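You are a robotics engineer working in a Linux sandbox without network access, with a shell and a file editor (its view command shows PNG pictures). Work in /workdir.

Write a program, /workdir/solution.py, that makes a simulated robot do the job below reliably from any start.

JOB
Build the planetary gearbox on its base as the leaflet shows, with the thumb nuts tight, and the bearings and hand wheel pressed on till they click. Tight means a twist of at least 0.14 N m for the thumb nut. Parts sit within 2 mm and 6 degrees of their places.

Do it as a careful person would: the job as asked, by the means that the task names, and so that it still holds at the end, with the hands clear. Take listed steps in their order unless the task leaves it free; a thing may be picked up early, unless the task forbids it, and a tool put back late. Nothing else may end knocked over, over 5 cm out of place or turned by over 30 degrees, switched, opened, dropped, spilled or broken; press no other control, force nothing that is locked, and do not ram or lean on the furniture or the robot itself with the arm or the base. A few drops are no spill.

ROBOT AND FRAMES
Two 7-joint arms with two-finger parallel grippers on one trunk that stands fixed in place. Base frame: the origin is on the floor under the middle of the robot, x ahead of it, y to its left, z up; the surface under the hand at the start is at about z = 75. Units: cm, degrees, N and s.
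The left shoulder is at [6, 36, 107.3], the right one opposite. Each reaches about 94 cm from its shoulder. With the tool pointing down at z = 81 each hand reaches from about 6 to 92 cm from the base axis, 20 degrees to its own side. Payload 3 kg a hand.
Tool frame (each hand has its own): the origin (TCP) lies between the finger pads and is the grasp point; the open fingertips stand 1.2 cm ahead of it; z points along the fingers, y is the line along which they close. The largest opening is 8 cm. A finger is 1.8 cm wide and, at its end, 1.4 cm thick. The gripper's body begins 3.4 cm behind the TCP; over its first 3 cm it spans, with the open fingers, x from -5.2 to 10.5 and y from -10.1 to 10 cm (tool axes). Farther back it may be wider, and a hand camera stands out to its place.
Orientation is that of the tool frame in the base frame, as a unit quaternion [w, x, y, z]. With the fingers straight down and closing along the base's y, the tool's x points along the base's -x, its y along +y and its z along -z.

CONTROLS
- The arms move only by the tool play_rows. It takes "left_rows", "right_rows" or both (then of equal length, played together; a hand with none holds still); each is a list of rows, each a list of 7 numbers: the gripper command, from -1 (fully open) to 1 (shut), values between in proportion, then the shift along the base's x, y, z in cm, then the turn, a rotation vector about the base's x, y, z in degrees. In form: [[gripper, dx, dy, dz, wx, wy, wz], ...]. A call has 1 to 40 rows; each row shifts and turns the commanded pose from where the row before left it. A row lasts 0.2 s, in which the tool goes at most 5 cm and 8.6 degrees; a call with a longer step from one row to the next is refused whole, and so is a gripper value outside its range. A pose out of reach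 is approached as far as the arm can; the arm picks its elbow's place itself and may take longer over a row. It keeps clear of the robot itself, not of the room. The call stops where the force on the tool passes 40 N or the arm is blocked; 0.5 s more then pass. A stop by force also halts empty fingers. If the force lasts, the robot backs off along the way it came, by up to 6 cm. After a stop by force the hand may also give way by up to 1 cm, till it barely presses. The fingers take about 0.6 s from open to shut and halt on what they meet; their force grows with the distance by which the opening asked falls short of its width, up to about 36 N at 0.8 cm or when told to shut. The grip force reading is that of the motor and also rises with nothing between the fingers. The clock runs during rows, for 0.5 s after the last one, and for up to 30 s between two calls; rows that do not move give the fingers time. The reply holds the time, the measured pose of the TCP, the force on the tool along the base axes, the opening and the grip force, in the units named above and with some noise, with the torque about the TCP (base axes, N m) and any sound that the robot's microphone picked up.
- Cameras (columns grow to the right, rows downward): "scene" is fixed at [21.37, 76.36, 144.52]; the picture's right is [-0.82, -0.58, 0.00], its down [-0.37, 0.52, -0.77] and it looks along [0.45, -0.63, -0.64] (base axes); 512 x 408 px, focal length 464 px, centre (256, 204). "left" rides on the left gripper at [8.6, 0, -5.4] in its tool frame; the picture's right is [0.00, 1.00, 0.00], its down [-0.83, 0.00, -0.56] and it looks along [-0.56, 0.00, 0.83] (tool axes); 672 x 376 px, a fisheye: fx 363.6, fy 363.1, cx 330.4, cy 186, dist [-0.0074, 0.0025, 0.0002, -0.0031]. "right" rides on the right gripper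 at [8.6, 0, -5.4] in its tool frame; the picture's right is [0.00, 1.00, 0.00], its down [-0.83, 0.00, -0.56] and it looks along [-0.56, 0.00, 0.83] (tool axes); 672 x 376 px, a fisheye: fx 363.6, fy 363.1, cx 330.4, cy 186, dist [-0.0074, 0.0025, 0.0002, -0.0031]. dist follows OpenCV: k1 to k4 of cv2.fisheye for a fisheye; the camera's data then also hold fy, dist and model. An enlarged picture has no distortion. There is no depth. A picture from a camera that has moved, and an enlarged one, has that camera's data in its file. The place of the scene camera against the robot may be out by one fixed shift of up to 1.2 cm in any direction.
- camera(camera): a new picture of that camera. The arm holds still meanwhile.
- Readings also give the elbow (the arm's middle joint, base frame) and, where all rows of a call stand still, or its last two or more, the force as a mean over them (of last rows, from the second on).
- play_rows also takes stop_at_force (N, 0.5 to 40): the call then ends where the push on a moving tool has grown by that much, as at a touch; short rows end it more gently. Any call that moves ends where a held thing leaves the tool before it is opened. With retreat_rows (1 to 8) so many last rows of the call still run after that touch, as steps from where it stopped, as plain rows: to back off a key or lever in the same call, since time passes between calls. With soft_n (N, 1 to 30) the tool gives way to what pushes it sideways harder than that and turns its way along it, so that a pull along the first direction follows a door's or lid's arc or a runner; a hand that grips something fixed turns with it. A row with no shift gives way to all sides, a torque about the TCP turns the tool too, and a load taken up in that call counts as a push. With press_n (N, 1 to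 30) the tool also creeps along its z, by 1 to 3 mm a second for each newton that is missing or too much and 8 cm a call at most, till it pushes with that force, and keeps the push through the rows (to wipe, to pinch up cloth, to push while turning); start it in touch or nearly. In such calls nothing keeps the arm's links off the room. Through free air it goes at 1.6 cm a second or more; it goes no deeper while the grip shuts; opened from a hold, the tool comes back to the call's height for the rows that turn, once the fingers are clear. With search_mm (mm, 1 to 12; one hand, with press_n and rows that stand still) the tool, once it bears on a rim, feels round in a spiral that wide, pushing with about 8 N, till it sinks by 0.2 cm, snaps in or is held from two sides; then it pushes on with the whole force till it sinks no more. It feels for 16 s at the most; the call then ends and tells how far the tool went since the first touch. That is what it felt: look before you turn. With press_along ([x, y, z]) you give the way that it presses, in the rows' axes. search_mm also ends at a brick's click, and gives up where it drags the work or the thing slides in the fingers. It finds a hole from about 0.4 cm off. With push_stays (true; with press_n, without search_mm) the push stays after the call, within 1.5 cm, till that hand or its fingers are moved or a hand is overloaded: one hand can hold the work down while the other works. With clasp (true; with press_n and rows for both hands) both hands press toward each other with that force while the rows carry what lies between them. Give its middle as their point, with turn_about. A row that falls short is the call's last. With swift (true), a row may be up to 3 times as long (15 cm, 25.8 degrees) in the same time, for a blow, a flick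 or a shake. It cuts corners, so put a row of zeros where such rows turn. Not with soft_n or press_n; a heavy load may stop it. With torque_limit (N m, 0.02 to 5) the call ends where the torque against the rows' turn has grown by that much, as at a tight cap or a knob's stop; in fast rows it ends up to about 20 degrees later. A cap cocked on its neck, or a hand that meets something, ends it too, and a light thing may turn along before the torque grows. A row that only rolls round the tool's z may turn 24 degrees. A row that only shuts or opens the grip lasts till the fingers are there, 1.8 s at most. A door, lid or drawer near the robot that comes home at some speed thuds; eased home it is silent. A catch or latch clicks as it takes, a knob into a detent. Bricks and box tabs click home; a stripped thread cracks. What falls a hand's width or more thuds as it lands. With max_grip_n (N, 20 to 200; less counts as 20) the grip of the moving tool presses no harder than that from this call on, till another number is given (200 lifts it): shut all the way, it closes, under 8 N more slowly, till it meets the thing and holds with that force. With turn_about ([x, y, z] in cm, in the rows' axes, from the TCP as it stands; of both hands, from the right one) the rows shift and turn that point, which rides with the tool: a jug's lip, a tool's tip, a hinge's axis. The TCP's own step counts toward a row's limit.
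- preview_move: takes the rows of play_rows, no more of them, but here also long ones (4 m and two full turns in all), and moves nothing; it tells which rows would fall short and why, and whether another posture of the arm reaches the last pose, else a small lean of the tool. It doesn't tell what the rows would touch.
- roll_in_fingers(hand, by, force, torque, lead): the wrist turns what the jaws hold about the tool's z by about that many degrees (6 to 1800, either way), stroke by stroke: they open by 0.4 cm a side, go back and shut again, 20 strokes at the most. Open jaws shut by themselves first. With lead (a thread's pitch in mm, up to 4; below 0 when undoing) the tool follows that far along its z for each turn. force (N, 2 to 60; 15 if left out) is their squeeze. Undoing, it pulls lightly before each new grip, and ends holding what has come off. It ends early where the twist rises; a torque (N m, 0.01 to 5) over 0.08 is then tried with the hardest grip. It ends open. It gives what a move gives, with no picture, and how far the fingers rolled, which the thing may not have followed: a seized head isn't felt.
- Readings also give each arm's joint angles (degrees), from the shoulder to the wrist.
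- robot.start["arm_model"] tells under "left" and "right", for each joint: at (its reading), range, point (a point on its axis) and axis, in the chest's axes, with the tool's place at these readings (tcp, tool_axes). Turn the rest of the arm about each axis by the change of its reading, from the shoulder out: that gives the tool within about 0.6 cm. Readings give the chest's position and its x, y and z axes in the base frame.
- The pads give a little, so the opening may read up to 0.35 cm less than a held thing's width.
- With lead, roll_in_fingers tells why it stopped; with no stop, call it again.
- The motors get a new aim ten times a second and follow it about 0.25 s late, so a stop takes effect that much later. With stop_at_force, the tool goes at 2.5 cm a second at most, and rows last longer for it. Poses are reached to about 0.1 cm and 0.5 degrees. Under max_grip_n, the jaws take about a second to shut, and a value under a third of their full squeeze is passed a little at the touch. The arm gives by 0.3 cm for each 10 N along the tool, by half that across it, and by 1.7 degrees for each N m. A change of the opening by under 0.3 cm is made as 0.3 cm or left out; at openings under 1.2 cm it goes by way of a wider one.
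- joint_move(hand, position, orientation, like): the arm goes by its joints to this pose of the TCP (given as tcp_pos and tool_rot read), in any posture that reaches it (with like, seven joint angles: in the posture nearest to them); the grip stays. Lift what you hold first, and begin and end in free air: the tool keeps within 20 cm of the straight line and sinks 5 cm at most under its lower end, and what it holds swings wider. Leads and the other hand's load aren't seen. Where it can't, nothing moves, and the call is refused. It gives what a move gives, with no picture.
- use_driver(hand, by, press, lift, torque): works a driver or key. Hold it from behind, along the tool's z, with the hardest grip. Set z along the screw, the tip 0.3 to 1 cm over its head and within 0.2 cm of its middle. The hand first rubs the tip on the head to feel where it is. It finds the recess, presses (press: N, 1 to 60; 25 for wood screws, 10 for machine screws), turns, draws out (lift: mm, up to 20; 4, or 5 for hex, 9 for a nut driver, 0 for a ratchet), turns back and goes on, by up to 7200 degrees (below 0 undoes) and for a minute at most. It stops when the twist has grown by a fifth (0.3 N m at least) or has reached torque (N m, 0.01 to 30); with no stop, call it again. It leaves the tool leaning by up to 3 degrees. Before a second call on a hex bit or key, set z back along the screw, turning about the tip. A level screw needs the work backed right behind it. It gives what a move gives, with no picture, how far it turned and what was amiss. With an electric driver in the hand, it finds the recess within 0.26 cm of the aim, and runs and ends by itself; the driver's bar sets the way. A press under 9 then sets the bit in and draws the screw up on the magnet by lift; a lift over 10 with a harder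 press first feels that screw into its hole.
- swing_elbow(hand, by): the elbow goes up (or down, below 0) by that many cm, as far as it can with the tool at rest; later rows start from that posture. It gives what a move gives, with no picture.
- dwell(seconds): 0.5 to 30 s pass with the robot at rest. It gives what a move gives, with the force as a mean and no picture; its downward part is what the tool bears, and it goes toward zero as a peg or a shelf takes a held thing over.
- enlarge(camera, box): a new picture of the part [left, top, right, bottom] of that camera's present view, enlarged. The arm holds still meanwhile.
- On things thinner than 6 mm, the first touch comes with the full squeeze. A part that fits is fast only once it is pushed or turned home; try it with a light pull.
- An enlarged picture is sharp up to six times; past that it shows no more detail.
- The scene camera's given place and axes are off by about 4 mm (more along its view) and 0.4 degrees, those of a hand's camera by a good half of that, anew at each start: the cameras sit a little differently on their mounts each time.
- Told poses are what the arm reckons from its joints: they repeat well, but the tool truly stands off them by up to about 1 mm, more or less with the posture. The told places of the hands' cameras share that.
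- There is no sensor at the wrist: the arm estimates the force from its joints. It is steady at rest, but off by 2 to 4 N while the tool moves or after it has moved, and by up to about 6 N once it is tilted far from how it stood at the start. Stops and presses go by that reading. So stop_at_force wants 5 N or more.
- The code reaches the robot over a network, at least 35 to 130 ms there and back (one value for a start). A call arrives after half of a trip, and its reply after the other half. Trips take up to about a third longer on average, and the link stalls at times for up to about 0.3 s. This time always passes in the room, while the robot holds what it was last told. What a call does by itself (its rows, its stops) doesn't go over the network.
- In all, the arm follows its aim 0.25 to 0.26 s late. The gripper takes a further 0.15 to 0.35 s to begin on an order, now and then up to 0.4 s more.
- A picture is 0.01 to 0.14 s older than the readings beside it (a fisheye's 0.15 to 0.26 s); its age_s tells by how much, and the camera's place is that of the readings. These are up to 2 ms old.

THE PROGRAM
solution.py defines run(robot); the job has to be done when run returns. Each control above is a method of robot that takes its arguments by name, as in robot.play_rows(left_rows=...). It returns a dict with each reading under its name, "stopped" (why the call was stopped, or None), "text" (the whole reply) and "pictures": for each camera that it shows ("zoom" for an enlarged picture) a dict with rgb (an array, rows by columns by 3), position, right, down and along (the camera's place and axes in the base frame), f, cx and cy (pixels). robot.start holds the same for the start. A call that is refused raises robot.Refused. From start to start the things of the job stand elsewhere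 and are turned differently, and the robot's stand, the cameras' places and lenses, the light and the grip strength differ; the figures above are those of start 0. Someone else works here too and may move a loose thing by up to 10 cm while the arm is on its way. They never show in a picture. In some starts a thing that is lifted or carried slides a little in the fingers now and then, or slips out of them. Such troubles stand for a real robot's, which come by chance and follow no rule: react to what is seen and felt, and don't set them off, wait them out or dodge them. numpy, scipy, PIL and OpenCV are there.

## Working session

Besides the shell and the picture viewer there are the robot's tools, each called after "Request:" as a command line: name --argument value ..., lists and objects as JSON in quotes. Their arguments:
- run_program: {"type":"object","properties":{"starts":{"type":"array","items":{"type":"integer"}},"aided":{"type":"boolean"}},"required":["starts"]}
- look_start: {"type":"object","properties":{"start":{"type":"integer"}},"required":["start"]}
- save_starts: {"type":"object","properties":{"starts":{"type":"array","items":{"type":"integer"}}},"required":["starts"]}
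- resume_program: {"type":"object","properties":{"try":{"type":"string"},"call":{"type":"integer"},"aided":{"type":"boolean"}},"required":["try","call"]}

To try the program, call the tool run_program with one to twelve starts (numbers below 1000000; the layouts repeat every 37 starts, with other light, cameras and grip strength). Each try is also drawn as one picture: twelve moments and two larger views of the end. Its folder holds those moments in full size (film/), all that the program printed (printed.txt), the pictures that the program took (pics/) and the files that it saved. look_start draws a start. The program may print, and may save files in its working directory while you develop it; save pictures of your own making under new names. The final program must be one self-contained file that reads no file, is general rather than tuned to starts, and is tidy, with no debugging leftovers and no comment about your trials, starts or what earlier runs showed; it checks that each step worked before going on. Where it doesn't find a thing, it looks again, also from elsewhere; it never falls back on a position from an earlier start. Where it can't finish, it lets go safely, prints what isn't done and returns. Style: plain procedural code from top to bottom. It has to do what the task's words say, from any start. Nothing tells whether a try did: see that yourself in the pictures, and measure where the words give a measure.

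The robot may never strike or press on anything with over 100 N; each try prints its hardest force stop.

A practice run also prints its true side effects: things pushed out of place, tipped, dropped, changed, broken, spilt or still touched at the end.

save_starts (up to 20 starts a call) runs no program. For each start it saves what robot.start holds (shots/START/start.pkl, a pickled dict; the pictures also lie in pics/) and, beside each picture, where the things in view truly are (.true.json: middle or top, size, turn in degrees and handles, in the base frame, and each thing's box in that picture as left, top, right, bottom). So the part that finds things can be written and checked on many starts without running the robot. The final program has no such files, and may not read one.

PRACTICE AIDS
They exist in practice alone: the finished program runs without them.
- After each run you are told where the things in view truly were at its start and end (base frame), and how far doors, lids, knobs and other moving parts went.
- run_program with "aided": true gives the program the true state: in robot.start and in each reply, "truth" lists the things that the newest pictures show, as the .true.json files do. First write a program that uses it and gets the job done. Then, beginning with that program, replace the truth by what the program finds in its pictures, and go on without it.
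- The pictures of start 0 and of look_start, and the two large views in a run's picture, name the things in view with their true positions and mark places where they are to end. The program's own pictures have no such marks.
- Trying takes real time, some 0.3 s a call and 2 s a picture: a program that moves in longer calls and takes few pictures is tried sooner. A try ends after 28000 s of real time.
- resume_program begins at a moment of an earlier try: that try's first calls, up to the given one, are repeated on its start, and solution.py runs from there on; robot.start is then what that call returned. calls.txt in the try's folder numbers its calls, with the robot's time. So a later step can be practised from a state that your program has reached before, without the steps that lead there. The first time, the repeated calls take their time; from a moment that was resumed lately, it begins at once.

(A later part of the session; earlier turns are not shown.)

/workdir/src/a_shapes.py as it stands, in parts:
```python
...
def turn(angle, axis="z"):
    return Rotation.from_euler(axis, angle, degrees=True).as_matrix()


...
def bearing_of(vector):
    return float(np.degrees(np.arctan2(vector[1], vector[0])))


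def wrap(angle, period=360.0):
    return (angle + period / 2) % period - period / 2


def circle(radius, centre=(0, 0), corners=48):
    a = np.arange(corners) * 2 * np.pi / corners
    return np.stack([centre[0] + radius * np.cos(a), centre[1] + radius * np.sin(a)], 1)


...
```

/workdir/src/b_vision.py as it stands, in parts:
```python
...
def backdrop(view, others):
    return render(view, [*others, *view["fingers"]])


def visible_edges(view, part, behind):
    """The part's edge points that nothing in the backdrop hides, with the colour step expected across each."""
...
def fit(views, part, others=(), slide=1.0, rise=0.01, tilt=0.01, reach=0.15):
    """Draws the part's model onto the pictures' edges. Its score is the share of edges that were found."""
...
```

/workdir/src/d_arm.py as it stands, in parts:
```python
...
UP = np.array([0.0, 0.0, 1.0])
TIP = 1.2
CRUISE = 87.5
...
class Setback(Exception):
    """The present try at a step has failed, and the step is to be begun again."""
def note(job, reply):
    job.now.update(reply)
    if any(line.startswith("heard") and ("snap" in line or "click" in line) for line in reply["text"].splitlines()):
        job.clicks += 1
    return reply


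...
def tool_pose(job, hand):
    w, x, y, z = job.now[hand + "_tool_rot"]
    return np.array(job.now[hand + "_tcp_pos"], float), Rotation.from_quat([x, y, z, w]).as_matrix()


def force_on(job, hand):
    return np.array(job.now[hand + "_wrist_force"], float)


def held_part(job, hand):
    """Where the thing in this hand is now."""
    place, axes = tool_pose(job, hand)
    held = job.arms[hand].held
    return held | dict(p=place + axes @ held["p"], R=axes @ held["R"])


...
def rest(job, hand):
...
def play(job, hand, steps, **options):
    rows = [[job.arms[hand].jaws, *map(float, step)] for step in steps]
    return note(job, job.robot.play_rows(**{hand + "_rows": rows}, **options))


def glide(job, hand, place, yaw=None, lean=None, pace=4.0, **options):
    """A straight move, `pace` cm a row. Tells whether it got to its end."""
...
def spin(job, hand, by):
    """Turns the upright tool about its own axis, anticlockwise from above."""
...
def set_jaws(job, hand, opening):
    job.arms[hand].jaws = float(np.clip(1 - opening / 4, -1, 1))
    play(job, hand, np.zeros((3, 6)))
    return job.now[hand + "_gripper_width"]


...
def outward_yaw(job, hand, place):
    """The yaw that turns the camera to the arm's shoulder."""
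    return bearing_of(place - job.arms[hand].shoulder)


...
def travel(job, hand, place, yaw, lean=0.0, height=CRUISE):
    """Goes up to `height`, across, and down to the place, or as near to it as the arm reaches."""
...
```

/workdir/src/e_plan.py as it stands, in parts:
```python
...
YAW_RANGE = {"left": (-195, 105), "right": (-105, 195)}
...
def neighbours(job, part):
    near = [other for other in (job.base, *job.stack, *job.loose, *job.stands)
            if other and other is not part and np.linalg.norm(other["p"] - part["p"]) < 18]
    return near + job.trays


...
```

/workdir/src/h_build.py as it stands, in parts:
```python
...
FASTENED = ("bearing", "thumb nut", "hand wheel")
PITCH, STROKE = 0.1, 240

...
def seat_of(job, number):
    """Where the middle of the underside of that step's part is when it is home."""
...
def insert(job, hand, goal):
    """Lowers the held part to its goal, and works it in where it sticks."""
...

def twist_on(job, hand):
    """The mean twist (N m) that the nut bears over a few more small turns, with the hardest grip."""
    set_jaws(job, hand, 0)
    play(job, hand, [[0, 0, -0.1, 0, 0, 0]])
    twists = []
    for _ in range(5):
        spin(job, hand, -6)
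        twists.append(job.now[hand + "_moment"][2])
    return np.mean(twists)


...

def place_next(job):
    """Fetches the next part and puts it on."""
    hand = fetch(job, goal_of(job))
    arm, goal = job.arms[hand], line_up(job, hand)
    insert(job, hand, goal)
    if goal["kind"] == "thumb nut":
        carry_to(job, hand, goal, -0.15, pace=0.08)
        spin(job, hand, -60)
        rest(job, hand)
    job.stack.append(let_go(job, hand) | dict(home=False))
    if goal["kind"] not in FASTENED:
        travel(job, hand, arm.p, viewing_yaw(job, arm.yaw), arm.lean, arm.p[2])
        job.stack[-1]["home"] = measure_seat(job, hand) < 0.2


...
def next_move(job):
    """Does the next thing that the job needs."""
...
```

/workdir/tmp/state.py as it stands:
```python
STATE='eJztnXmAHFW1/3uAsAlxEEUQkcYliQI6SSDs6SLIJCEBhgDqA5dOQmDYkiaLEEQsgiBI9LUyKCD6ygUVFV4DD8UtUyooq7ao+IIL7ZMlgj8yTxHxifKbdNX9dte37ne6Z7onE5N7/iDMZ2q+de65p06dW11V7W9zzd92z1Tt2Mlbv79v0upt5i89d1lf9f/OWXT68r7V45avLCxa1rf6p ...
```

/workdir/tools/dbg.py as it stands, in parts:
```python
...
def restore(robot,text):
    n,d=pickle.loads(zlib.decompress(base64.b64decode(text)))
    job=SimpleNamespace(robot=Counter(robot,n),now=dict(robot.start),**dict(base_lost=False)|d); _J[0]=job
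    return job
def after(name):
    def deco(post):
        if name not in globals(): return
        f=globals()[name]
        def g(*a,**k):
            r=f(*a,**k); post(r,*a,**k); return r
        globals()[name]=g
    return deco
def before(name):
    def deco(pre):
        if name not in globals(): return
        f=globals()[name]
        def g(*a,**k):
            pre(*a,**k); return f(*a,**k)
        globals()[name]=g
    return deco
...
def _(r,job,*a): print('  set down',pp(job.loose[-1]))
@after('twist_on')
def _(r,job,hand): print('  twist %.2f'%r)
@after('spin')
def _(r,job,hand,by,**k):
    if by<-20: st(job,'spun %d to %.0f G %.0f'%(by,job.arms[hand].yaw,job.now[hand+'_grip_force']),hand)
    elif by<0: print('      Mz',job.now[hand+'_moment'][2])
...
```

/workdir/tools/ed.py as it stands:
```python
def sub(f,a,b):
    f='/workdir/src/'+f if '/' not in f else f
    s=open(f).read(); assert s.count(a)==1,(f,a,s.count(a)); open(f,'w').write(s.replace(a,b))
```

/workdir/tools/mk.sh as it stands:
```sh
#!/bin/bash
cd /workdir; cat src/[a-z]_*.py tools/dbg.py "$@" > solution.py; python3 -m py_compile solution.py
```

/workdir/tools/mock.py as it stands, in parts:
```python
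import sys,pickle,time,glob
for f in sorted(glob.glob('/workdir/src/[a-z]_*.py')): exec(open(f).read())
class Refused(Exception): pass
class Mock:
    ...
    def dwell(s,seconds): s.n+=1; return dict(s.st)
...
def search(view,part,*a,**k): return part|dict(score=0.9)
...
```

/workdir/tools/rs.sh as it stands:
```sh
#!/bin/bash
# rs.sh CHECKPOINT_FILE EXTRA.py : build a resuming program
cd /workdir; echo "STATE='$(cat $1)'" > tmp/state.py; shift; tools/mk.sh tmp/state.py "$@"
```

```bash
cd /workdir; cat > tools/n4.py <<'EOF'
def rd(job,hand,tag):
    r=job.now; a=job.arms[hand]; p,R=tool_pose(job,hand)
    lag=wrap(bearing_of(R[:,1])-90-a.yaw)
    print(f"{tag:7s} yaw {a.yaw:5.0f} lag {lag:5.2f} z {p[2]:.2f} F {r[hand+'_wrist_force']} M {r[hand+'_moment']} w {r[hand+'_gripper_width']} G {r[hand+'_grip_force']} j7 {r[hand+'_joint angles'][6]}")
def tighten(job, hand, nut):
    arm, seat = job.arms[hand], seat_of(job, len(job.stack) - 1)
    place, first = seat + (0.75 + TIP) * UP, outward_yaw(job, hand, seat) + YAW_RANGE[hand][1] - 10
    set_jaws(job, hand, 2.9)
    travel(job, hand, place + 2 * UP, first, 0, arm.p[2])
    glide(job, hand, place, pace=0.3, stop_at_force=9)
    left=(nut["p"][2] - seat[2]) / PITCH * 360
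    print('left',left)
    while left>240+150:
        set_jaws(job, hand, 1.75); spin(job, hand, -STROKE); set_jaws(job, hand, 2.9); spin(job, hand, first - arm.yaw); left-=240
    print('left',left)
    for stroke in range(4):
        rd(job,hand,'open'); set_jaws(job, hand, 0); rd(job,hand,'shut')
        play(job, hand, [[0, 0, -0.25, 0, 0, 0]]); rd(job,hand,'loaded')
        Ms=[]; stop=False
        for k in range(6):
            play(job,hand,[[0,0,-0.005,0,0,-20]]*2); arm.yaw-=40; arm.R=turn(-40)@arm.R; rd(job,hand,'seg'); Ms.append(job.now[hand+'_moment'][2])
            if stroke==0 and k==0: base=Ms[0]
            if stroke+k>1 and Ms[-1]-base>0.25:
                stop=True; break
        if stop:
            for k in range(3):
                play(job,hand,[[0,0,-0.02,0,0,-6]]); arm.yaw-=6; arm.R=turn(-6)@arm.R; rd(job,hand,'small')
            note(job,job.robot.dwell(seconds=1)); rd(job,hand,'dwell')
        set_jaws(job, hand, 2.9); rd(job,hand,'opened')
        for k in range(3):
            play(job,hand,[[0,0,0,0,0,-6]]); arm.yaw-=6; arm.R=turn(-6)@arm.R; rd(job,hand,'free')
        rest(job,hand); glide(job,hand,place,arm.yaw,0)
        if stop: break
        spin(job, hand, first - arm.yaw)
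    glide(job, hand, [*arm.p[:2], CRUISE], pace=1.0)
def run(robot):
    STOP_AFTER[0]=1
    job=restore(robot,STATE); job.base_near=True
    for a in job.arms.values(): a.calibrated=True
    for p in job.stack: p['home']=True
    for _ in range(2): next_move(job)
EOF
sed -i "s/    elif by<0: print('      Mz'.*//; s/if by<-20: st(job,'spun/if by<-300: st(job,'spun/" tools/dbg.py
tools/rs.sh runs/017_start6/cp_16.txt tools/n4.py
```

```text
(no output)
```

Request:
resume_program --try "runs/017_start6" --call 817

```text
start 6: the program ran to its end; ended at 1444 s after 137 calls; force stops 0; side effects: none; picture: runs/024_start6/film.png
truly, at the start (base frame, cm): gearbox base middle [80.5, 5.0, 79.4], turned 1.0 degrees; output carrier middle [86.2, 19.5, 76.9], turned -91.0 degrees; upper carrier middle [85.8, -11.0, 76.4], turned -90.0 degrees; planet gear middle [76.5, 25.6, 76.0], turned -91.0 degrees; planet gear middle [76.4, 21.1, 76.0], turned -74.0 degrees; planet gear middle [76.4, 16.6, 76.0], turned -57.0 degrees; ring gear middle [86.2, 30.0, 76.0], turned -91.0 degrees; planet gear middle [76.0, -8.0, 76.0], turned -90.0 degrees; planet gear middle [79.6, -24.3, 76.0], turned -26.0 degrees; planet gear middle [78.7, -19.6, 76.0], turned 7.0 degrees; ring gear middle [85.7, -21.5, 76.0], turned -90.0 degrees; sun gear middle [76.6, 30.1, 76.5], turned -91.0 degrees; input gear middle [81.7, -40.1, 77.1], turned -32.0 degrees; spacer ring middle [86.4, 40.5, 76.0], turned -91.0 degrees; gearbox cover middle [85.7, -32.0, 75.9], turned -90.0 degrees; large bearing middle [76.7, 34.6, 75.8], turned -91.0 degrees
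truly, at the end (base frame, cm): gearbox base middle [75.2, 3.7, 79.4], turned -21.0 degrees; output carrier middle [75.2, 3.7, 78.0], turned -139.0 degrees; upper carrier middle [75.1, 3.7, 80.6], turned -175.0 degrees; planet gear middle [76.2, 2.5, 78.9], turned -134.0 degrees; planet gear middle [75.7, 5.3, 78.9], turned 26.0 degrees; planet gear middle [73.6, 3.4, 78.9], turned 26.0 degrees; ring gear middle [75.4, 4.3, 79.0], turned -21.0 degrees; planet gear middle [75.3, 2.1, 81.2], turned -104.0 degrees; planet gear middle [73.7, 4.4, 81.2], turned -21.0 degrees; planet gear middle [76.5, 4.7, 81.2], turned 57.0 degrees; ring gear middle [75.6, 3.2, 81.3], turned -141.0 degrees; sun gear middle [75.2, 3.7, 79.4], turned -83.0 degrees; input gear middle [75.2, 3.7, 82.7], turned -27.0 degrees; spacer ring middle [75.6, 3.2, 80.1], turned -141.0 degrees; gearbox cover middle [75.6, 3.2, 82.4], turned -141.0 degrees; large bearing middle [75.2, 3.7, 76.9], turned -43.0 degrees
4.79 F [-4.6, 1.0, 3.7] M [-0.02, -0.21, 0.19] w 2.06 G 41.6 j7 99.8
seg     yaw    28 lag -0.32 z 84.78 F [-2.3, -0.2, 2.7] M [0.23, -0.11, 0.18] w 2.06 G 41.8 j7 63.1
seg     yaw   -12 lag -0.27 z 84.77 F [-4.8, 0.9, 3.9] M [0.13, -0.14, 0.05] w 2.06 G 41.9 j7 26.1
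seg     yaw   -52 lag -0.25 z 84.80 F [-2.1, 1.3, 3.2] M [-0.01, -0.1, -0.02] w 2.06 G 41.9 j7 -10.3
seg     yaw   -92 lag -0.23 z 84.79 F [-3.4, -0.9, 4.9] M [0.38, -0.06, 0.08] w 2.06 G 41.5 j7 -47.9
seg     yaw  -132 lag  0.07 z 84.78 F [-7.0, 2.9, 5.8] M [0.32, -0.11, 0.15] w 2.02 G 41.4 j7 -84.9
seg     yaw  -172 lag  0.16 z 84.69 F [-4.1, -0.8, 4.0] M [0.16, -0.19, 0.17] w 2.06 G 42.6 j7 -123.1
opened  yaw  -172 lag  0.16 z 84.69 F [-1.9, -1.0, 0.1] M [0.28, -0.17, 0.01] w 2.85 G 0.0 j7 -123.2
free    yaw  -178 lag -0.27 z 84.47 F [-0.8, 0.3, 0.6] M [0.11, -0.09, 0.01] w 2.85 G 0.1 j7 -129.2
free    yaw  -184 lag -0.12 z 84.51 F [-1.3, -1.1, 0.5] M [0.3, -0.09, 0.02] w 2.85 G 0.1 j7 -134.9
free    yaw  -190 lag -0.32 z 84.52 F [-1.5, -2.3, 0.1] M [0.31, -0.21, -0.04] w 2.85 G 0.0 j7 -141.1
open    yaw    68 lag  0.04 z 84.88 F [-1.3, -1.8, 0.2] M [0.26, -0.2, -0.02] w 2.85 G 0.2 j7 99.3
shut    yaw    68 lag -0.05 z 84.87 F [-0.1, -2.3, -0.1] M [0.35, -0.22, 0.05] w 2.04 G 41.8 j7 99.2
loaded  yaw    68 lag -0.05 z 84.88 F [-3.7, -0.3, 4.3] M [0.16, -0.25, -0.05] w 2.04 G 42.2 j7 99.2
seg     yaw    28 lag  0.74 z 84.91 F [-2.6, -1.5, 2.4] M [0.12, -0.21, 0.49] w 2.02 G 41.6 j7 63.9
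small   yaw    22 lag  0.62 z 84.91 F [-1.9, 0.8, 2.5] M [0.13, -0.19, 0.27] w 2.04 G 41.8 j7 58.3
small   yaw    16 lag  0.35 z 84.90 F [-0.2, -1.6, 2.9] M [0.16, -0.29, 0.33] w 2.01 G 42.1 j7 52.4
small   yaw    10 lag  0.57 z 84.90 F [0.8, -0.5, 4.9] M [0.39, -0.04, 0.12] w 2.02 G 42.4 j7 47.2
dwell   yaw    10 lag  0.11 z 84.90 F [1.0, -1.0, 4.0] M [0.27, -0.13, 0.15] w 2.02 G 41.9 j7 46.6
opened  yaw    10 lag  0.11 z 84.89 F [-1.5, -0.9, -1.1] M [0.25, -0.17, 0.03] w 2.92 G 0.1 j7 46.5
free    yaw     4 lag -0.20 z 84.52 F [-1.3, -1.6, -0.9] M [0.12, -0.13, 0.09] w 2.92 G 0.0 j7 40.9
free    yaw    -2 lag  0.18 z 84.53 F [-1.5, -0.5, -1.6] M [0.17, -0.2, -0.09] w 2.92 G 0.0 j7 35.6
free    yaw    -8 lag -0.13 z 84.54 F [-1.6, -1.7, -1.1] M [0.22, -0.23, -0.13] w 2.92 G 0.1 j7 29.8
  base base [75.2   3.77 75.04] yaw 69.0 tilt [-0.  0.] s 0.79 [ 0.03 -0.03  0.  ] dbg_0954 
      inp r 0.025 a -47.8 h 5.590 yaw -9.9 t 0.1 s 1.00
  SEAT thumb nut r 3.594 a 119.9 h 7.814 yaw -0.2 tilt 0.9 s 0.85 high -0.06
```

```bash
cd /workdir; grep -v "^=== \|held\|located" runs/024_start6/printed.txt | sed -n 5,60p | cut -c1-130
```

```text
  base base [75.22  3.8  75.04] yaw 69.9 tilt [-0.  0.] s 0.79 [-0.02  0.02 -0.02] dbg_0841 
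  approach [0.03  0.041 0.613] F [-0.3 -1.   0.6]
  inserted [0.031 0.022 0.012] F [ 0.7 -0.2  0.1]
  base base [75.17  3.81 75.04] yaw 69.7 tilt [-0.  0.] s 0.75 [-0.05  0.01 -0.  ] dbg_0862 
      inp r 0.048 a 26.6 h 5.589 yaw -9.8 t 0.1 s 0.98
  SEAT thumb nut r 3.590 a 120.1 h 8.360 yaw -0.2 tilt 0.5 s 0.83 high 0.49
left 1765.5494311566713
left 325.5494311566713
open    yaw    68 lag  0.52 z 84.92 F [-0.7, -2.9, -0.2] M [0.34, -0.01, -0.03] w 2.88 G 0.1 j7 101.2
shut    yaw    68 lag -0.05 z 84.78 F [-2.6, -2.9, 0.1] M [0.54, 0.05, 0.21] w 2.07 G 42.5 j7 100.7
loaded  yaw    68 lag -0.05 z 84.78 F [-2.9, -2.5, 3.1] M [0.56, 0.09, 0.22] w 2.07 G 42.4 j7 100.7
seg     yaw    28 lag  0.04 z 84.77 F [-1.7, -1.2, 2.8] M [0.31, -0.05, 0.08] w 2.07 G 42.1 j7 63.9
seg     yaw   -12 lag  0.07 z 84.76 F [-3.7, -1.5, 3.6] M [0.36, -0.33, 0.11] w 2.07 G 41.7 j7 27.9
seg     yaw   -52 lag -0.04 z 84.75 F [-3.1, 0.5, 3.3] M [0.18, -0.16, 0.1] w 2.07 G 41.4 j7 -9.8
seg     yaw   -92 lag  0.09 z 84.74 F [-4.3, -1.8, 4.3] M [0.27, -0.21, -0.01] w 2.07 G 41.4 j7 -47.2
seg     yaw  -132 lag  0.07 z 84.73 F [-5.9, -3.7, 3.2] M [0.31, -0.45, 0.17] w 2.07 G 41.6 j7 -84.8
seg     yaw  -172 lag  0.04 z 84.71 F [-4.7, -0.7, 3.1] M [0.13, -0.16, 0.13] w 2.07 G 41.7 j7 -123.3
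opened  yaw  -172 lag  0.16 z 84.71 F [-0.9, -1.3, -1.0] M [0.12, -0.18, 0.14] w 2.86 G 0.0 j7 -123.2
free    yaw  -178 lag -0.04 z 84.45 F [-0.5, -1.7, -0.7] M [0.2, -0.03, 0.25] w 2.86 G 0.1 j7 -129.2
free    yaw  -184 lag  0.00 z 84.48 F [-1.2, -1.8, 0.1] M [0.22, -0.13, 0.1] w 2.86 G 0.0 j7 -135.0
free    yaw  -190 lag  0.04 z 84.50 F [-0.9, -1.9, -0.3] M [0.25, -0.08, 0.07] w 2.86 G 0.1 j7 -140.7
open    yaw    68 lag  0.36 z 84.88 F [-2.1, -2.9, -0.2] M [0.32, -0.06, 0.11] w 2.86 G 0.1 j7 99.9
shut    yaw    68 lag  0.11 z 84.85 F [-5.0, -0.8, 0.8] M [0.24, -0.16, 0.21] w 2.06 G 42.4 j7 99.8
loaded  yaw    68 lag  0.11 z 84.85 F [-4.1, -0.9, 3.7] M [0.25, -0.09, 0.21] w 2.06 G 42.1 j7 99.7
seg     yaw    28 lag -0.21 z 84.83 F [-3.0, 1.3, 3.5] M [0.18, -0.24, -0.14] w 2.06 G 42.1 j7 63.4
seg     yaw   -12 lag -0.04 z 84.82 F [-4.8, -1.3, 2.2] M [0.29, -0.29, 0.04] w 2.04 G 42.0 j7 26.4
seg     yaw   -52 lag -0.14 z 84.79 F [-5.5, -1.8, 1.7] M [0.54, -0.21, 0.01] w 2.06 G 42.0 j7 -10.9
seg     yaw   -92 lag -0.23 z 84.78 F [-6.1, 0.6, 5.1] M [0.09, -0.08, -0.06] w 2.06 G 42.2 j7 -47.7
seg     yaw  -132 lag -0.14 z 84.77 F [-6.0, 0.2, 4.9] M [0.17, -0.1, -0.01] w 2.06 G 41.9 j7 -85.6
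seg     yaw  -172 lag -0.19 z 84.76 F [-6.3, -1.2, 4.9] M [0.28, -0.29, 0.06] w 2.06 G 42.1 j7 -123.0
opened  yaw  -172 lag -0.18 z 84.77 F [-1.6, -1.7, -0.1] M [0.28, -0.21, 0.01] w 2.95 G 0.1 j7 -122.9
free    yaw  -178 lag  0.19 z 84.53 F [-2.6, -2.2, 0.3] M [0.19, -0.38, 0.04] w 2.95 G 0.0 j7 -128.9
free    yaw  -184 lag  0.12 z 84.55 F [-1.9, -2.4, -0.4] M [0.36, -0.3, -0.02] w 2.95 G 0.0 j7 -134.6
free    yaw  -190 lag  0.04 z 84.54 F [-3.0, -1.9, -0.3] M [0.33, -0.21, 0.08] w 2.95 G 0.1 j7 -140.4
open    yaw    68 lag  0.20 z 84.82 F [-1.9, -0.6, -0.9] M [0.0, -0.28, 0.06] w 2.95 G 0.1 j7 100.5
shut    yaw    68 lag -0.62 z 84.79 F [-3.7, 0.3, -0.6] M [-0.07, -0.28, 0.18] w 2.06 G 42.1 j7 99.9
loaded  yaw    68 lag -0.62 z 84.79 F [-4.6, 1.0, 3.7] M [-0.02, -0.21, 0.19] w 2.06 G 41.6 j7 99.8
seg     yaw    28 lag -0.32 z 84.78 F [-2.3, -0.2, 2.7] M [0.23, -0.11, 0.18] w 2.06 G 41.8 j7 63.1
seg     yaw   -12 lag -0.27 z 84.77 F [-4.8, 0.9, 3.9] M [0.13, -0.14, 0.05] w 2.06 G 41.9 j7 26.1
seg     yaw   -52 lag -0.25 z 84.80 F [-2.1, 1.3, 3.2] M [-0.01, -0.1, -0.02] w 2.06 G 41.9 j7 -10.3
seg     yaw   -92 lag -0.23 z 84.79 F [-3.4, -0.9, 4.9] M [0.38, -0.06, 0.08] w 2.06 G 41.5 j7 -47.9
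seg     yaw  -132 lag  0.07 z 84.78 F [-7.0, 2.9, 5.8] M [0.32, -0.11, 0.15] w 2.02 G 41.4 j7 -84.9
seg     yaw  -172 lag  0.16 z 84.69 F [-4.1, -0.8, 4.0] M [0.16, -0.19, 0.17] w 2.06 G 42.6 j7 -123.1
opened  yaw  -172 lag  0.16 z 84.69 F [-1.9, -1.0, 0.1] M [0.28, -0.17, 0.01] w 2.85 G 0.0 j7 -123.2
free    yaw  -178 lag -0.27 z 84.47 F [-0.8, 0.3, 0.6] M [0.11, -0.09, 0.01] w 2.85 G 0.1 j7 -129.2
free    yaw  -184 lag -0.12 z 84.51 F [-1.3, -1.1, 0.5] M [0.3, -0.09, 0.02] w 2.85 G 0.1 j7 -134.9
free    yaw  -190 lag -0.32 z 84.52 F [-1.5, -2.3, 0.1] M [0.31, -0.21, -0.04] w 2.85 G 0.0 j7 -141.1
open    yaw    68 lag  0.04 z 84.88 F [-1.3, -1.8, 0.2] M [0.26, -0.2, -0.02] w 2.85 G 0.2 j7 99.3
shut    yaw    68 lag -0.05 z 84.87 F [-0.1, -2.3, -0.1] M [0.35, -0.22, 0.05] w 2.04 G 41.8 j7 99.2
loaded  yaw    68 lag -0.05 z 84.88 F [-3.7, -0.3, 4.3] M [0.16, -0.25, -0.05] w 2.04 G 42.2 j7 99.2
seg     yaw    28 lag  0.74 z 84.91 F [-2.6, -1.5, 2.4] M [0.12, -0.21, 0.49] w 2.02 G 41.6 j7 63.9
small   yaw    22 lag  0.62 z 84.91 F [-1.9, 0.8, 2.5] M [0.13, -0.19, 0.27] w 2.04 G 41.8 j7 58.3
small   yaw    16 lag  0.35 z 84.90 F [-0.2, -1.6, 2.9] M [0.16, -0.29, 0.33] w 2.01 G 42.1 j7 52.4
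small   yaw    10 lag  0.57 z 84.90 F [0.8, -0.5, 4.9] M [0.39, -0.04, 0.12] w 2.02 G 42.4 j7 47.2
dwell   yaw    10 lag  0.11 z 84.90 F [1.0, -1.0, 4.0] M [0.27, -0.13, 0.15] w 2.02 G 41.9 j7 46.6
opened  yaw    10 lag  0.11 z 84.89 F [-1.5, -0.9, -1.1] M [0.25, -0.17, 0.03] w 2.92 G 0.1 j7 46.5
```

```bash
cd /workdir; python3 - <<'EOF'
import sys; sys.path.insert(0,'tools')
from ed import sub
s=open('src/h_build.py').read()
a=s.index('def twist_on'); b=s.index('def place_next')
s=s[:a]+'''def twist_after(job, hand, by):
    """Turns clockwise, and gives the twist (N m) that is read against it."""
    spin(job, hand, -by)
    return job.now[hand + "_moment"][2]


def grip_nut(job, hand, firmly):
    """A firm grip also bears down on the nut, so that the base does not turn along."""
    if set_jaws(job, hand, 0 if firmly else 1.75) < 1.85:
        set_jaws(job, hand, NUT_GAP)
        raise Setback("the fingers did not close on the thumb nut")
    if firmly:
        glide(job, hand, job.arms[hand].p - 0.35 * UP)


def free_nut(job, hand, place, yaw):
    """Opens the fingers and brings them back for the next stroke."""
    set_jaws(job, hand, NUT_GAP)
    if job.arms[hand].p[2] < place[2] - 0.1:
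        glide(job, hand, place)
    spin(job, hand, yaw - job.arms[hand].yaw)


def twist_borne(job, hand, place, yaw):
    """The twist at which the fingers slip on the nut: the mean reading over small turns, less that of open fingers."""
    idle = np.mean([twist_after(job, hand, 6) for _ in range(5)])
    grip_nut(job, hand, True)
    loaded = np.mean([twist_after(job, hand, by) for by in (10, 5, 5, 5, 5)])
    free_nut(job, hand, place, yaw)
    return loaded - idle


def tighten(job, hand, nut):
    """Runs the nut most of the way down, then turns it on bit by bit till it twice bears the twist of a tight one."""
    arm, seat = job.arms[hand], seat_of(job, len(job.stack) - 1)
    place, yaw = seat + (0.8 + TIP) * UP, outward_yaw(job, hand, seat) + YAW_RANGE[hand][1] - 10
    set_jaws(job, hand, NUT_GAP)
    travel(job, hand, place + 2 * UP, yaw, 0, arm.p[2])
    if not glide(job, hand, place, pace=0.3, stop_at_force=9):
        raise Setback("the fingers met something beside the thumb nut")
    idle = [twist_after(job, hand, 3) for _ in range(4)]
    for _ in range(int((min(nut["p"][2] - seat[2], 0.6) - 0.1) / PITCH * 360 / STROKE)):
        grip_nut(job, hand, False)
        idle.append(twist_after(job, hand, STROKE))
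        free_nut(job, hand, place, yaw)
    for _ in range(8):
        grip_nut(job, hand, True)
        risen = any(twist_after(job, hand, STROKE / 6) > np.mean(idle) + 0.14 for _ in range(6))
        free_nut(job, hand, place, yaw)
        if risen and all(twist_borne(job, hand, place, yaw) > 0.17 for _ in range(2)):
            rest(job, hand)
            return glide(job, hand, [*arm.p[:2], CRUISE], pace=1.0)
    raise Setback("the thumb nut did not get tight")


'''+s[b:]
s=s.replace("PITCH, STROKE = 0.1, 240","PITCH, STROKE, NUT_GAP = 0.1, 240, 2.9")
open('src/h_build.py','w').write(s)
sub('/workdir/tools/dbg.py',"""@after('twist_on')
def _(r,job,hand): print('  twist %.2f'%r)""","""@after('twist_borne')
def _(r,job,hand,*a): print('  twist %.2f'%r)
@after('twist_after')
def _(r,job,hand,by): print(' %d:%.2f'%(by,r),end='')
@after('grip_nut')
def _(r,job,hand,f):
    if f: print(' [G %.0f Fz %.1f z %.2f]'%(job.now[hand+'_grip_force'],force_on(job,hand)[2],tool_pose(job,hand)[0][2]),end='')
@before('free_nut')
def _(job,hand,*a):
    if job.arms[hand].jaws>0.9: print(' [Fz %.1f z %.2f w %.2f]'%(force_on(job,hand)[2],tool_pose(job,hand)[0][2],job.now[hand+'_gripper_width']))""")
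EOF
tools/rs.sh runs/017_start6/cp_16.txt tools/go6.py
```

```text
(no output)
```

Request:
resume_program --try "runs/017_start6" --call 817

```text
start 6: the program ran to its end; ended at 2039 s after 547 calls; force stops 0; side effects: none; picture: runs/025_start6/film.png
truly, at the start (base frame, cm): gearbox base middle [80.5, 5.0, 79.4], turned 1.0 degrees; output carrier middle [86.2, 19.5, 76.9], turned -91.0 degrees; upper carrier middle [85.8, -11.0, 76.4], turned -90.0 degrees; planet gear middle [76.5, 25.6, 76.0], turned -91.0 degrees; planet gear middle [76.4, 21.1, 76.0], turned -74.0 degrees; planet gear middle [76.4, 16.6, 76.0], turned -57.0 degrees; ring gear middle [86.2, 30.0, 76.0], turned -91.0 degrees; planet gear middle [76.0, -8.0, 76.0], turned -90.0 degrees; planet gear middle [79.6, -24.3, 76.0], turned -26.0 degrees; planet gear middle [78.7, -19.6, 76.0], turned 7.0 degrees; ring gear middle [85.7, -21.5, 76.0], turned -90.0 degrees; sun gear middle [76.6, 30.1, 76.5], turned -91.0 degrees; input gear middle [81.7, -40.1, 77.1], turned -32.0 degrees; spacer ring middle [86.4, 40.5, 76.0], turned -91.0 degrees; gearbox cover middle [85.7, -32.0, 75.9], turned -90.0 degrees; large bearing middle [76.7, 34.6, 75.8], turned -91.0 degrees
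truly, at the end (base frame, cm): gearbox base middle [75.1, 3.9, 79.4], turned -22.0 degrees; output carrier middle [75.2, 3.9, 78.0], turned -140.0 degrees; ring gear middle [75.4, 4.5, 79.0], turned -22.0 degrees; ring gear middle [75.5, 3.3, 81.3], turned -142.0 degrees; input gear middle [75.2, 3.9, 82.7], turned -33.0 degrees; spacer ring middle [75.5, 3.3, 80.1], turned -142.0 degrees; gearbox cover middle [75.5, 3.3, 82.4], turned -143.0 degrees; large bearing middle [75.1, 3.9, 82.8], turned 120.0 degrees; hand wheel middle [75.2, 3.9, 84.4], turned -33.0 degrees; thumb nut middle [77.3, 1.0, 83.6], turned 146.0 degrees; thumb nut middle [71.6, 3.4, 83.6], turned -139.0 degrees; thumb nut middle [76.5, 7.2, 83.6], turned 35.0 degrees; red lead middle [83.3, -47.0, 75.2]; green lead middle [83.3, -53.8, 75.2]; gear tray middle [82.4, 30.1, 75.6], turned -91.0 degrees; blue lead middle [83.3, -60.6, 75.2]
s=[0.45, 0.48]
  base base [75.12  3.99 74.99] yaw 67.5 tilt [-0.  0.] s 0.92 [-0.02  0.08 -0.04] dbg_1320 
  held hand wheel [75.14  3.98 86.18] yaw 92.7 tilt [-0.1 -0. ] s 0.82 moved [ 0.06  0.03 -0.02] [-0.2  0.1  0. ] w 2.83 dbg_1321 
  base base [75.1   3.97 74.99] yaw 67.6 tilt [-0.  0.] s 0.92 [-0.02 -0.03 -0.01] dbg_1325 
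  held hand wheel [75.07  3.97 85.35] yaw 57.9 tilt [ 0.5 -0.2] s 0.94 moved [ 0.01 -0.02 -0.01] [ 0.1  0.3 -0. ] w 2.83 dbg_1326 
  approach [-0.004  0.023  1.288] F [ 1.4 -0.3  2.2]
    [1330] >> stopped in row 17 (right hand): the force on the tool changed by as much as was asked; the commanded pose now lies on the row's li | 
    [1330] play: p [74.97  3.97 86.61] err [ 0.07 -0.01  0.77] F [1.4, -1.2, 1.6] M [0.11, 0.29, 0.06] w 2.83 t 1982.1
  held hand wheel [75.22  3.99 84.51] yaw 57.4 tilt [2.6 0.5] s 0.90 moved [-0.02 -0.    0.02] [ 0.1  2.1 -0. ] w 2.83 dbg_1332 
    [1334] wiggled: p [74.83  3.94 86.42] err [-0.04 -0.04  0.03] F [2.2, -1.1, 0.2] M [0.07, 0.14, 0.03] w 2.83 t 1990.6
  inserted [ 0.003 -0.014 -0.009] F [ 2.8 -3.2  2.7]
=== call 1338 STEP 19 hand wheel t 1996.5 real 1472 cpu 31
  base base [75.17  3.88 75.04] yaw 67.8 tilt [-0.  0.] s 0.91 [ 0.07 -0.09  0.05] dbg_1343 
  SEAT hand wheel r 0.038 a 129.3 h 8.661 yaw 0.4 tilt 1.3 s 0.87 high 0.16
    [1348] play: p [75.19  3.96 86.67] err [ 0.03  0.05 -0.54] F [-0.5, -3.3, 5.1] M [0.23, -0.04, -0.02] w 0.0 t 2015.7
    [1349] play: p [75.23  3.9  86.66] err [ 0.07 -0.01 -0.55] F [-1.6, -2.7, 10.2] M [0.2, -0.03, 0.09] w 0.0 t 2017.1
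    [1350] play: p [75.24  3.88 86.64] err [ 0.08 -0.03 -0.57] F [-3.4, -1.8, 13.4] M [0.23, 0.05, 0.09] w 0.0 t 2018.5
    [1351] play: p [75.21  3.88 86.63] err [ 0.05 -0.03 -0.58] F [-1.4, -2.3, 16.4] M [0.26, -0.06, 0.07] w 0.0 t 2020.0
    [1352] play: p [75.23  3.89 86.62] err [ 0.07 -0.02 -0.59] F [-3.5, -2.1, 19.4] M [0.27, 0.0, 0.05] w 0.0 t 2021.3
    [1353] play: p [75.22  3.88 86.62] err [ 0.06 -0.03 -0.59] F [-2.7, -1.7, 20.8] M [0.3, -0.01, 0.04] w 0.0 t 2022.8
    [1354] play: p [75.24  3.87 86.61] err [ 0.08 -0.04 -0.6 ] F [-4.3, -0.7, 24.0] M [0.31, 0.02, 0.05] w 0.0 t 2024.2
    [1355] >> None | heard: snap
    [1355] play: p [75.21  3.92 86.51] err [ 0.05  0.01 -0.7 ] F [-4.0, -2.6, 25.1] M [0.31, 0.13, 0.04] w 0.0 t 2025.5
  base base [75.16  3.9  75.04] yaw 67.7 tilt [-0.  0.] s 0.94 [-0.01  0.02  0.01] dbg_1361 
  SEAT hand wheel r 0.017 a 135.1 h 8.563 yaw 0.4 tilt 0.8 s 0.90 high 0.06
The gearbox is built.
```

```bash
cd /workdir; grep -E "^ [0-9]+:|^ \[G|twist|SEAT|Setback|===|BASEM" runs/025_start6/printed.txt | cut -c1-260
```

```text
=== call 817 STEP 16 thumb nut t 1246.7 real 1 cpu 1
=== call 858 STEP 16 thumb nut t 1297.4 real 73 cpu 5
  SEAT thumb nut r 3.588 a 120.1 h 8.362 yaw -0.4 tilt 1.0 s 0.83 high 0.49
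 3:0.08 3:0.18 3:0.19 3:0.24 240:0.06 240:0.11 240:0.02 240:0.02 240:0.09 [G 42 Fz 4.5 z 84.86] 40:-0.01 40:0.17 40:-0.04 40:0.11 40:0.26 [Fz 4.6 z 84.78 w 2.06]
 6:-0.02 6:0.13 6:0.08 6:0.21 6:0.09 [G 42 Fz 6.7 z 84.93] 10:0.08 5:0.06 5:-0.12 5:0.10 5:0.14 [Fz 7.1 z 84.92 w 2.02]
  twist -0.05
 [G 42 Fz 3.6 z 84.88] 40:0.02 40:0.08 40:-0.06 40:0.01 40:0.04 40:-0.01 [Fz 5.3 z 84.81 w 2.06]
 [G 42 Fz 4.6 z 84.84] 40:0.14 40:0.01 40:-0.11 40:0.04 40:-0.01 40:0.04 [Fz 6.2 z 84.80 w 2.06]
 [G 42 Fz 7.1 z 84.92] 40:-0.04 40:-0.06 40:0.03 40:-0.04 40:0.35 [Fz 6.7 z 84.89 w 2.02]
 6:0.06 6:0.10 6:0.07 6:-0.01 6:0.13 [G 42 Fz 7.8 z 84.92] 10:0.53 5:0.43 5:0.16 5:0.35 5:0.29 [Fz 4.0 z 84.90 w 2.01]
  twist 0.28
 6:0.02 6:0.01 6:0.14 6:0.10 6:0.05 [G 42 Fz 6.4 z 84.89] 10:0.32 5:0.36 5:0.26 5:0.23 5:0.22 [Fz 5.1 z 84.91 w 2.02]
  twist 0.21
  SEAT thumb nut r 3.594 a 119.8 h 7.826 yaw -0.4 tilt 1.2 s 0.83 high -0.04
=== call 984 STEP 17 thumb nut t 1470.8 real 479 cpu 8
=== call 1024 STEP 17 thumb nut t 1524.6 real 556 cpu 13
  SEAT thumb nut r 3.616 a -120.2 h 8.415 yaw -0.4 tilt 0.7 s 0.77 high 0.54
 3:0.05 3:0.00 3:0.07 3:0.09 240:0.03 240:0.14 240:-0.08 240:0.04 240:-0.05 240:0.09 [G 42 Fz 5.6 z 84.84] 40:-0.18 40:0.06 40:0.08 40:0.05 40:0.03 40:0.02 [Fz 5.0 z 84.76 w 2.04]
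 [G 42 Fz 5.3 z 84.90] 40:-0.01 40:0.01 40:-0.03 40:-0.02 40:0.13 40:0.09 [Fz 5.7 z 84.82 w 2.06]
 [G 42 Fz 4.4 z 84.87] 40:0.10 40:0.05 40:0.07 40:0.03 40:0.34 [Fz 3.4 z 84.83 w 2.02]
 6:0.02 6:0.09 6:0.12 6:0.03 6:-0.01 [G 42 Fz 3.4 z 84.85] 10:0.13 5:0.32 5:0.32 5:0.23 5:0.28 [Fz 6.8 z 84.89 w 2.01]
  twist 0.21
 6:-0.03 6:-0.03 6:0.02 6:0.08 6:-0.09 [G 42 Fz 6.5 z 84.88] 10:0.33 5:0.16 5:0.07 5:0.31 5:0.21 [Fz 5.3 z 84.89 w 2.01]
  twist 0.23
  SEAT thumb nut r 3.598 a -120.2 h 7.835 yaw -0.4 tilt 0.6 s 0.87 high -0.03
=== call 1129 STEP 18 thumb nut t 1680.8 real 893 cpu 16
=== call 1195 STEP 18 thumb nut t 1776.4 real 1003 cpu 23
  SEAT thumb nut r 3.617 a -0.0 h 8.411 yaw 0.1 tilt 0.4 s 0.78 high 0.54
 3:0.08 3:0.04 3:0.08 3:0.17 240:-0.05 240:0.02 240:0.06 240:0.04 240:-0.14 240:0.00 [G 42 Fz 6.8 z 84.89] 40:0.04 40:-0.04 40:0.15 40:-0.02 40:0.02 40:-0.03 [Fz 4.2 z 84.83 w 2.07]
 [G 42 Fz 5.4 z 84.83] 40:0.06 40:-0.01 40:-0.07 40:0.09 40:-0.04 40:-0.09 [Fz 2.2 z 84.76 w 2.06]
 [G 42 Fz 7.7 z 84.92] 40:0.03 40:0.00 40:-0.02 40:-0.03 40:0.19 [Fz 4.6 z 84.86 w 2.02]
 6:0.09 6:0.10 6:0.14 6:0.03 6:0.03 [G 42 Fz 2.9 z 84.88] 10:0.41 5:0.27 5:0.30 5:0.29 5:0.25 [Fz 5.7 z 84.89 w 2.02]
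  twist 0.23
 6:0.12 6:0.03 6:0.07 6:0.19 6:-0.07 [G 42 Fz 5.7 z 84.94] 10:0.35 5:0.39 5:0.30 5:0.33 5:0.14 [Fz 5.8 z 84.89 w 2.02]
  twist 0.23
  SEAT thumb nut r 3.610 a 0.0 h 7.832 yaw 0.1 tilt 0.4 s 0.76 high -0.04
=== call 1300 STEP 19 hand wheel t 1932.2 real 1364 cpu 26
=== call 1338 STEP 19 hand wheel t 1996.5 real 1472 cpu 31
  SEAT hand wheel r 0.038 a 129.3 h 8.661 yaw 0.4 tilt 1.3 s 0.87 high 0.16
  SEAT hand wheel r 0.017 a 135.1 h 8.563 yaw 0.4 tilt 0.8 s 0.90 high 0.06
```

```bash
cd /workdir; sed -i 's/twist_borne(job, hand, place, yaw) > 0.17/twist_borne(job, hand, place, yaw) > 0.15/' src/h_build.py
cat > tools/vb.py <<'EOF'
# offline bench helpers
import pickle,re,glob,sys,os
_src=''.join(open(f).read() for f in sorted(glob.glob('/workdir/src/[a-z]_*.py')))
exec(_src)
def load(run,n):
    view,d,now=pickle.load(open(f'/workdir/runs/{run}/view_{n:04d}.pkl','rb'))
    view['rgb']=cv2.imdecode(view['rgb'],1)
    job=SimpleNamespace(now=now,robot=None,**d); job.clutter=np.zeros((0,3))
    return view,job
def calls(run,word):
    return [(int(re.search(r'dbg_(\d+)',l).group(1)),l.strip()) for l in open(f'/workdir/runs/{run}/printed.txt') if l.startswith('  '+word) and 'dbg_' in l]
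def overlay(view,parts,others=(),label='',size=420):
    im=(255*(view['rgb'][:,:,::-1]/255)**0.75).astype(np.uint8).copy()
    for k,part in enumerate(parts):
        e=visible_edges(view,part,backdrop(view,[*others,*parts[:k],*parts[k+1:]]))
        for p,t in zip(e['pixel'],e['tag']):
            cv2.circle(im,tuple((p*8).round().astype(int)),12,[(0,0,255),(255,0,255),(255,255,0),(0,255,0)][t[2]],-1,cv2.LINE_AA,3)
    im=cv2.resize(im,(size,size),interpolation=cv2.INTER_AREA)
    cv2.putText(im,label,(4,14),0,0.45,(0,255,255),1); return im
def sheet(ims,cols,out='/workdir/tmp/s.png'):
    while len(ims)%cols: ims.append(np.zeros_like(ims[0]))
    cv2.imwrite(out,np.vstack([np.hstack(ims[i:i+cols]) for i in range(0,len(ims),cols)]))
EOF
cat > tools/vh.py <<'EOF'
exec(open('/workdir/tools/vb.py').read())
import time
for run in sys.argv[1:]:
    for n,line in calls(run,'held'):
        view,job=load(run,n); hand=view['hand']; held=held_part(job,hand); others=neighbours(job,held); R=tool_pose(job,hand)[1]
        out=[]
        for name,k in (('a',dict(reach=0.08)),('b',dict(reach=0.15)),('c',dict(reach=0.25))):
            s=fit([view],held,others,rise=0.15,tilt=1.5,**k); out.append(s)
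        sc=[s['score'] for s in out]; d=[(s['p']-held['p'])@R for s in out]
        spread=max(np.linalg.norm(x-d[int(np.argmax(sc))]) for x in d)
        if max(sc)-sc[2]>0.08 or max(sc)<0.66 or spread>0.12:
            print(run[4:],n,held['kind'][:6],' | '.join(f"{s:.2f} {x.round(2)}" for s,x in zip(sc,d)),flush=True)
EOF
(python3 tools/vh.py 023_start{1,2,3,5} > tmp/a.txt & python3 tools/vh.py 023_start{7,8,11,12} > tmp/b.txt; wait); cat tmp/a.txt tmp/b.txt | sed -E 's/  +/ /g; s/\[ /[/g'; grep -c "^  held" runs/023_start*/printed.txt | cut -d: -f2 | paste -sd+ | bc
```

```text
start1 324 planet 0.49 [0.12 0.01 -0.04] | 0.94 [0.01 -0.08 0. ] | 0.94 [0.01 -0.08 0. ]
start2 239 planet 0.43 [0.03 -0.03 0.03] | 0.40 [0.04 -0.04 0.03] | 0.88 [-0. 0.13 0. ]
start2 469 planet 0.44 [0.12 0. -0.07] | 0.93 [0.02 -0.09 0.03] | 0.93 [0.02 -0.09 0.03]
start2 553 planet 0.39 [0.16 -0.06 -0.08] | 0.83 [0.02 0.09 -0.01] | 0.82 [0.02 0.09 -0.01]
start3 229 planet 0.56 [0.14 0.01 -0.1 ] | 0.83 [-0. 0.08 -0.01] | 0.83 [-0. 0.08 -0.01]
start3 321 sun ge 0.97 [0.06 0.03 0.03] | 0.61 [0.04 -0.02 0.04] | 0.61 [0.03 -0.02 0.04]
start3 357 upper 0.23 [0.02 -0.02 0.01] | 0.20 [0. -0.03 -0.04] | 0.38 [0.29 -0.02 0.01]
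start3 475 planet 0.48 [0.11 -0.03 -0.02] | 0.89 [0.06 0.07 0.05] | 0.89 [0.06 0.07 0.05]
start5 240 planet 0.43 [-0.07 0.02 0.07] | 0.80 [0.11 -0.01 0.02] | 0.78 [0.11 -0.01 0.01]
start5 278 planet 0.41 [0.16 0.02 -0.07] | 0.45 [0.12 0.05 -0.04] | 0.91 [0.23 0.01 0.03]
start5 439 spacer 0.17 [0.03 0.02 0. ] | 0.18 [0.02 0.01 0.02] | 0.18 [0.02 0.01 0.08]
start5 554 planet 0.58 [0.1 -0.04 -0.1 ] | 0.93 [-0.03 -0.09 -0.01] | 0.93 [-0.03 -0.09 -0.01]
start5 559 planet 0.37 [-0.06 0.02 0.04] | 0.44 [-0.13 0.03 0.02] | 0.51 [0.23 0.12 0.02]
start5 643 input 0.43 [-0.17 -0.01 0.1 ] | 0.48 [-0.18 -0.01 0.1 ] | 0.90 [0.04 -0.02 -0.01]
start5 738 bearin 0.65 [0.05 0.01 0.01] | 0.65 [0.05 0.01 0.01] | 0.65 [0.05 0.01 0.01]
start5 742 bearin 0.65 [-0.02 0.01 -0.02] | 0.65 [-0.02 0.01 -0.02] | 0.65 [-0.02 0.01 -0.02]
start7 740 thumb 0.65 [-0.09 -0.04 0.08] | 0.65 [-0.09 -0.04 0.08] | 0.65 [-0.09 -0.04 0.08]
start8 203 planet 0.41 [0.05 -0.07 -0.01] | 0.92 [-0.1 0.07 -0.04] | 0.92 [-0.1 0.07 -0.04]
start8 280 planet 0.40 [0.03 -0. -0.02] | 0.85 [-0.04 -0.1 0.02] | 0.85 [-0.04 -0.1 0.02]
start8 473 planet 0.46 [0.1 -0. -0.05] | 0.92 [-0.02 -0.09 0.02] | 0.92 [-0.02 -0.09 0.02]
start8 555 planet 0.86 [-0.01 -0.02 -0.01] | 0.86 [-0.01 -0.02 -0.01] | 0.47 [0.05 0.1 0.01]
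start8 561 planet 0.45 [0.03 -0.03 0.02] | 0.46 [0.04 -0.03 0.01] | 0.44 [-0.06 0.09 0.05]
start8 565 planet 0.47 [0.04 -0.02 -0.02] | 0.48 [0.01 -0. 0.01] | 0.47 [0.06 -0.02 -0.03]
start8 569 planet 0.47 [-0. -0. 0.] | 0.44 [-0.04 0.05 0.02] | 0.41 [-0.07 0.06 0.03]
start8 573 planet 0.43 [-0.01 -0.05 0.04] | 0.43 [-0.02 0.08 0.01] | 0.43 [-0.03 0.08 -0. ]
start8 580 planet 0.37 [-0.01 -0. 0.03] | 0.37 [-0.07 0.14 0.07] | 0.39 [-0.03 -0.14 0.02]
start8 585 planet 0.56 [-0.05 0.03 0.06] | 0.45 [0.1 -0.03 -0.06] | 0.46 [0.08 -0.03 -0.06]
start8 596 planet 0.53 [-0.24 0.02 0.15] | 0.54 [-0.24 0.02 0.15] | 0.57 [-0.26 0.02 0.16]
start8 600 planet 0.62 [-0.06 -0. 0.03] | 0.62 [-0.07 -0. 0.03] | 0.62 [-0.06 -0. 0.03]
start8 604 planet 0.57 [-0.07 -0.01 0.03] | 0.57 [-0.07 -0.01 0.03] | 0.57 [-0.07 -0.01 0.03]
start8 608 planet 0.61 [-0.02 0.03 -0.01] | 0.61 [-0.02 0.03 -0.01] | 0.61 [-0.02 0.03 -0.01]
start11 168 planet 0.54 [0.12 0.03 -0.06] | 0.54 [0.12 0.03 -0.06] | 0.90 [0. 0.08 0.02]
start11 208 planet 0.44 [0.03 -0.02 0.01] | 0.91 [0.1 -0.11 -0.04] | 0.91 [0.1 -0.11 -0.04]
start11 251 planet 0.54 [0.11 0.01 -0.07] | 0.58 [0.14 -0.02 -0.1 ] | 0.60 [-0.12 -0.06 0.08]
start12 242 planet 0.44 [0.11 -0.05 -0.04] | 0.54 [0.14 -0.07 -0.02] | 0.91 [0.04 -0.15 0.03]
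start12 557 planet 0.48 [0.17 -0.05 -0.05] | 0.55 [0.08 0.02 0. ] | 0.92 [0.09 0.09 -0. ]bash: bc: command not found
```

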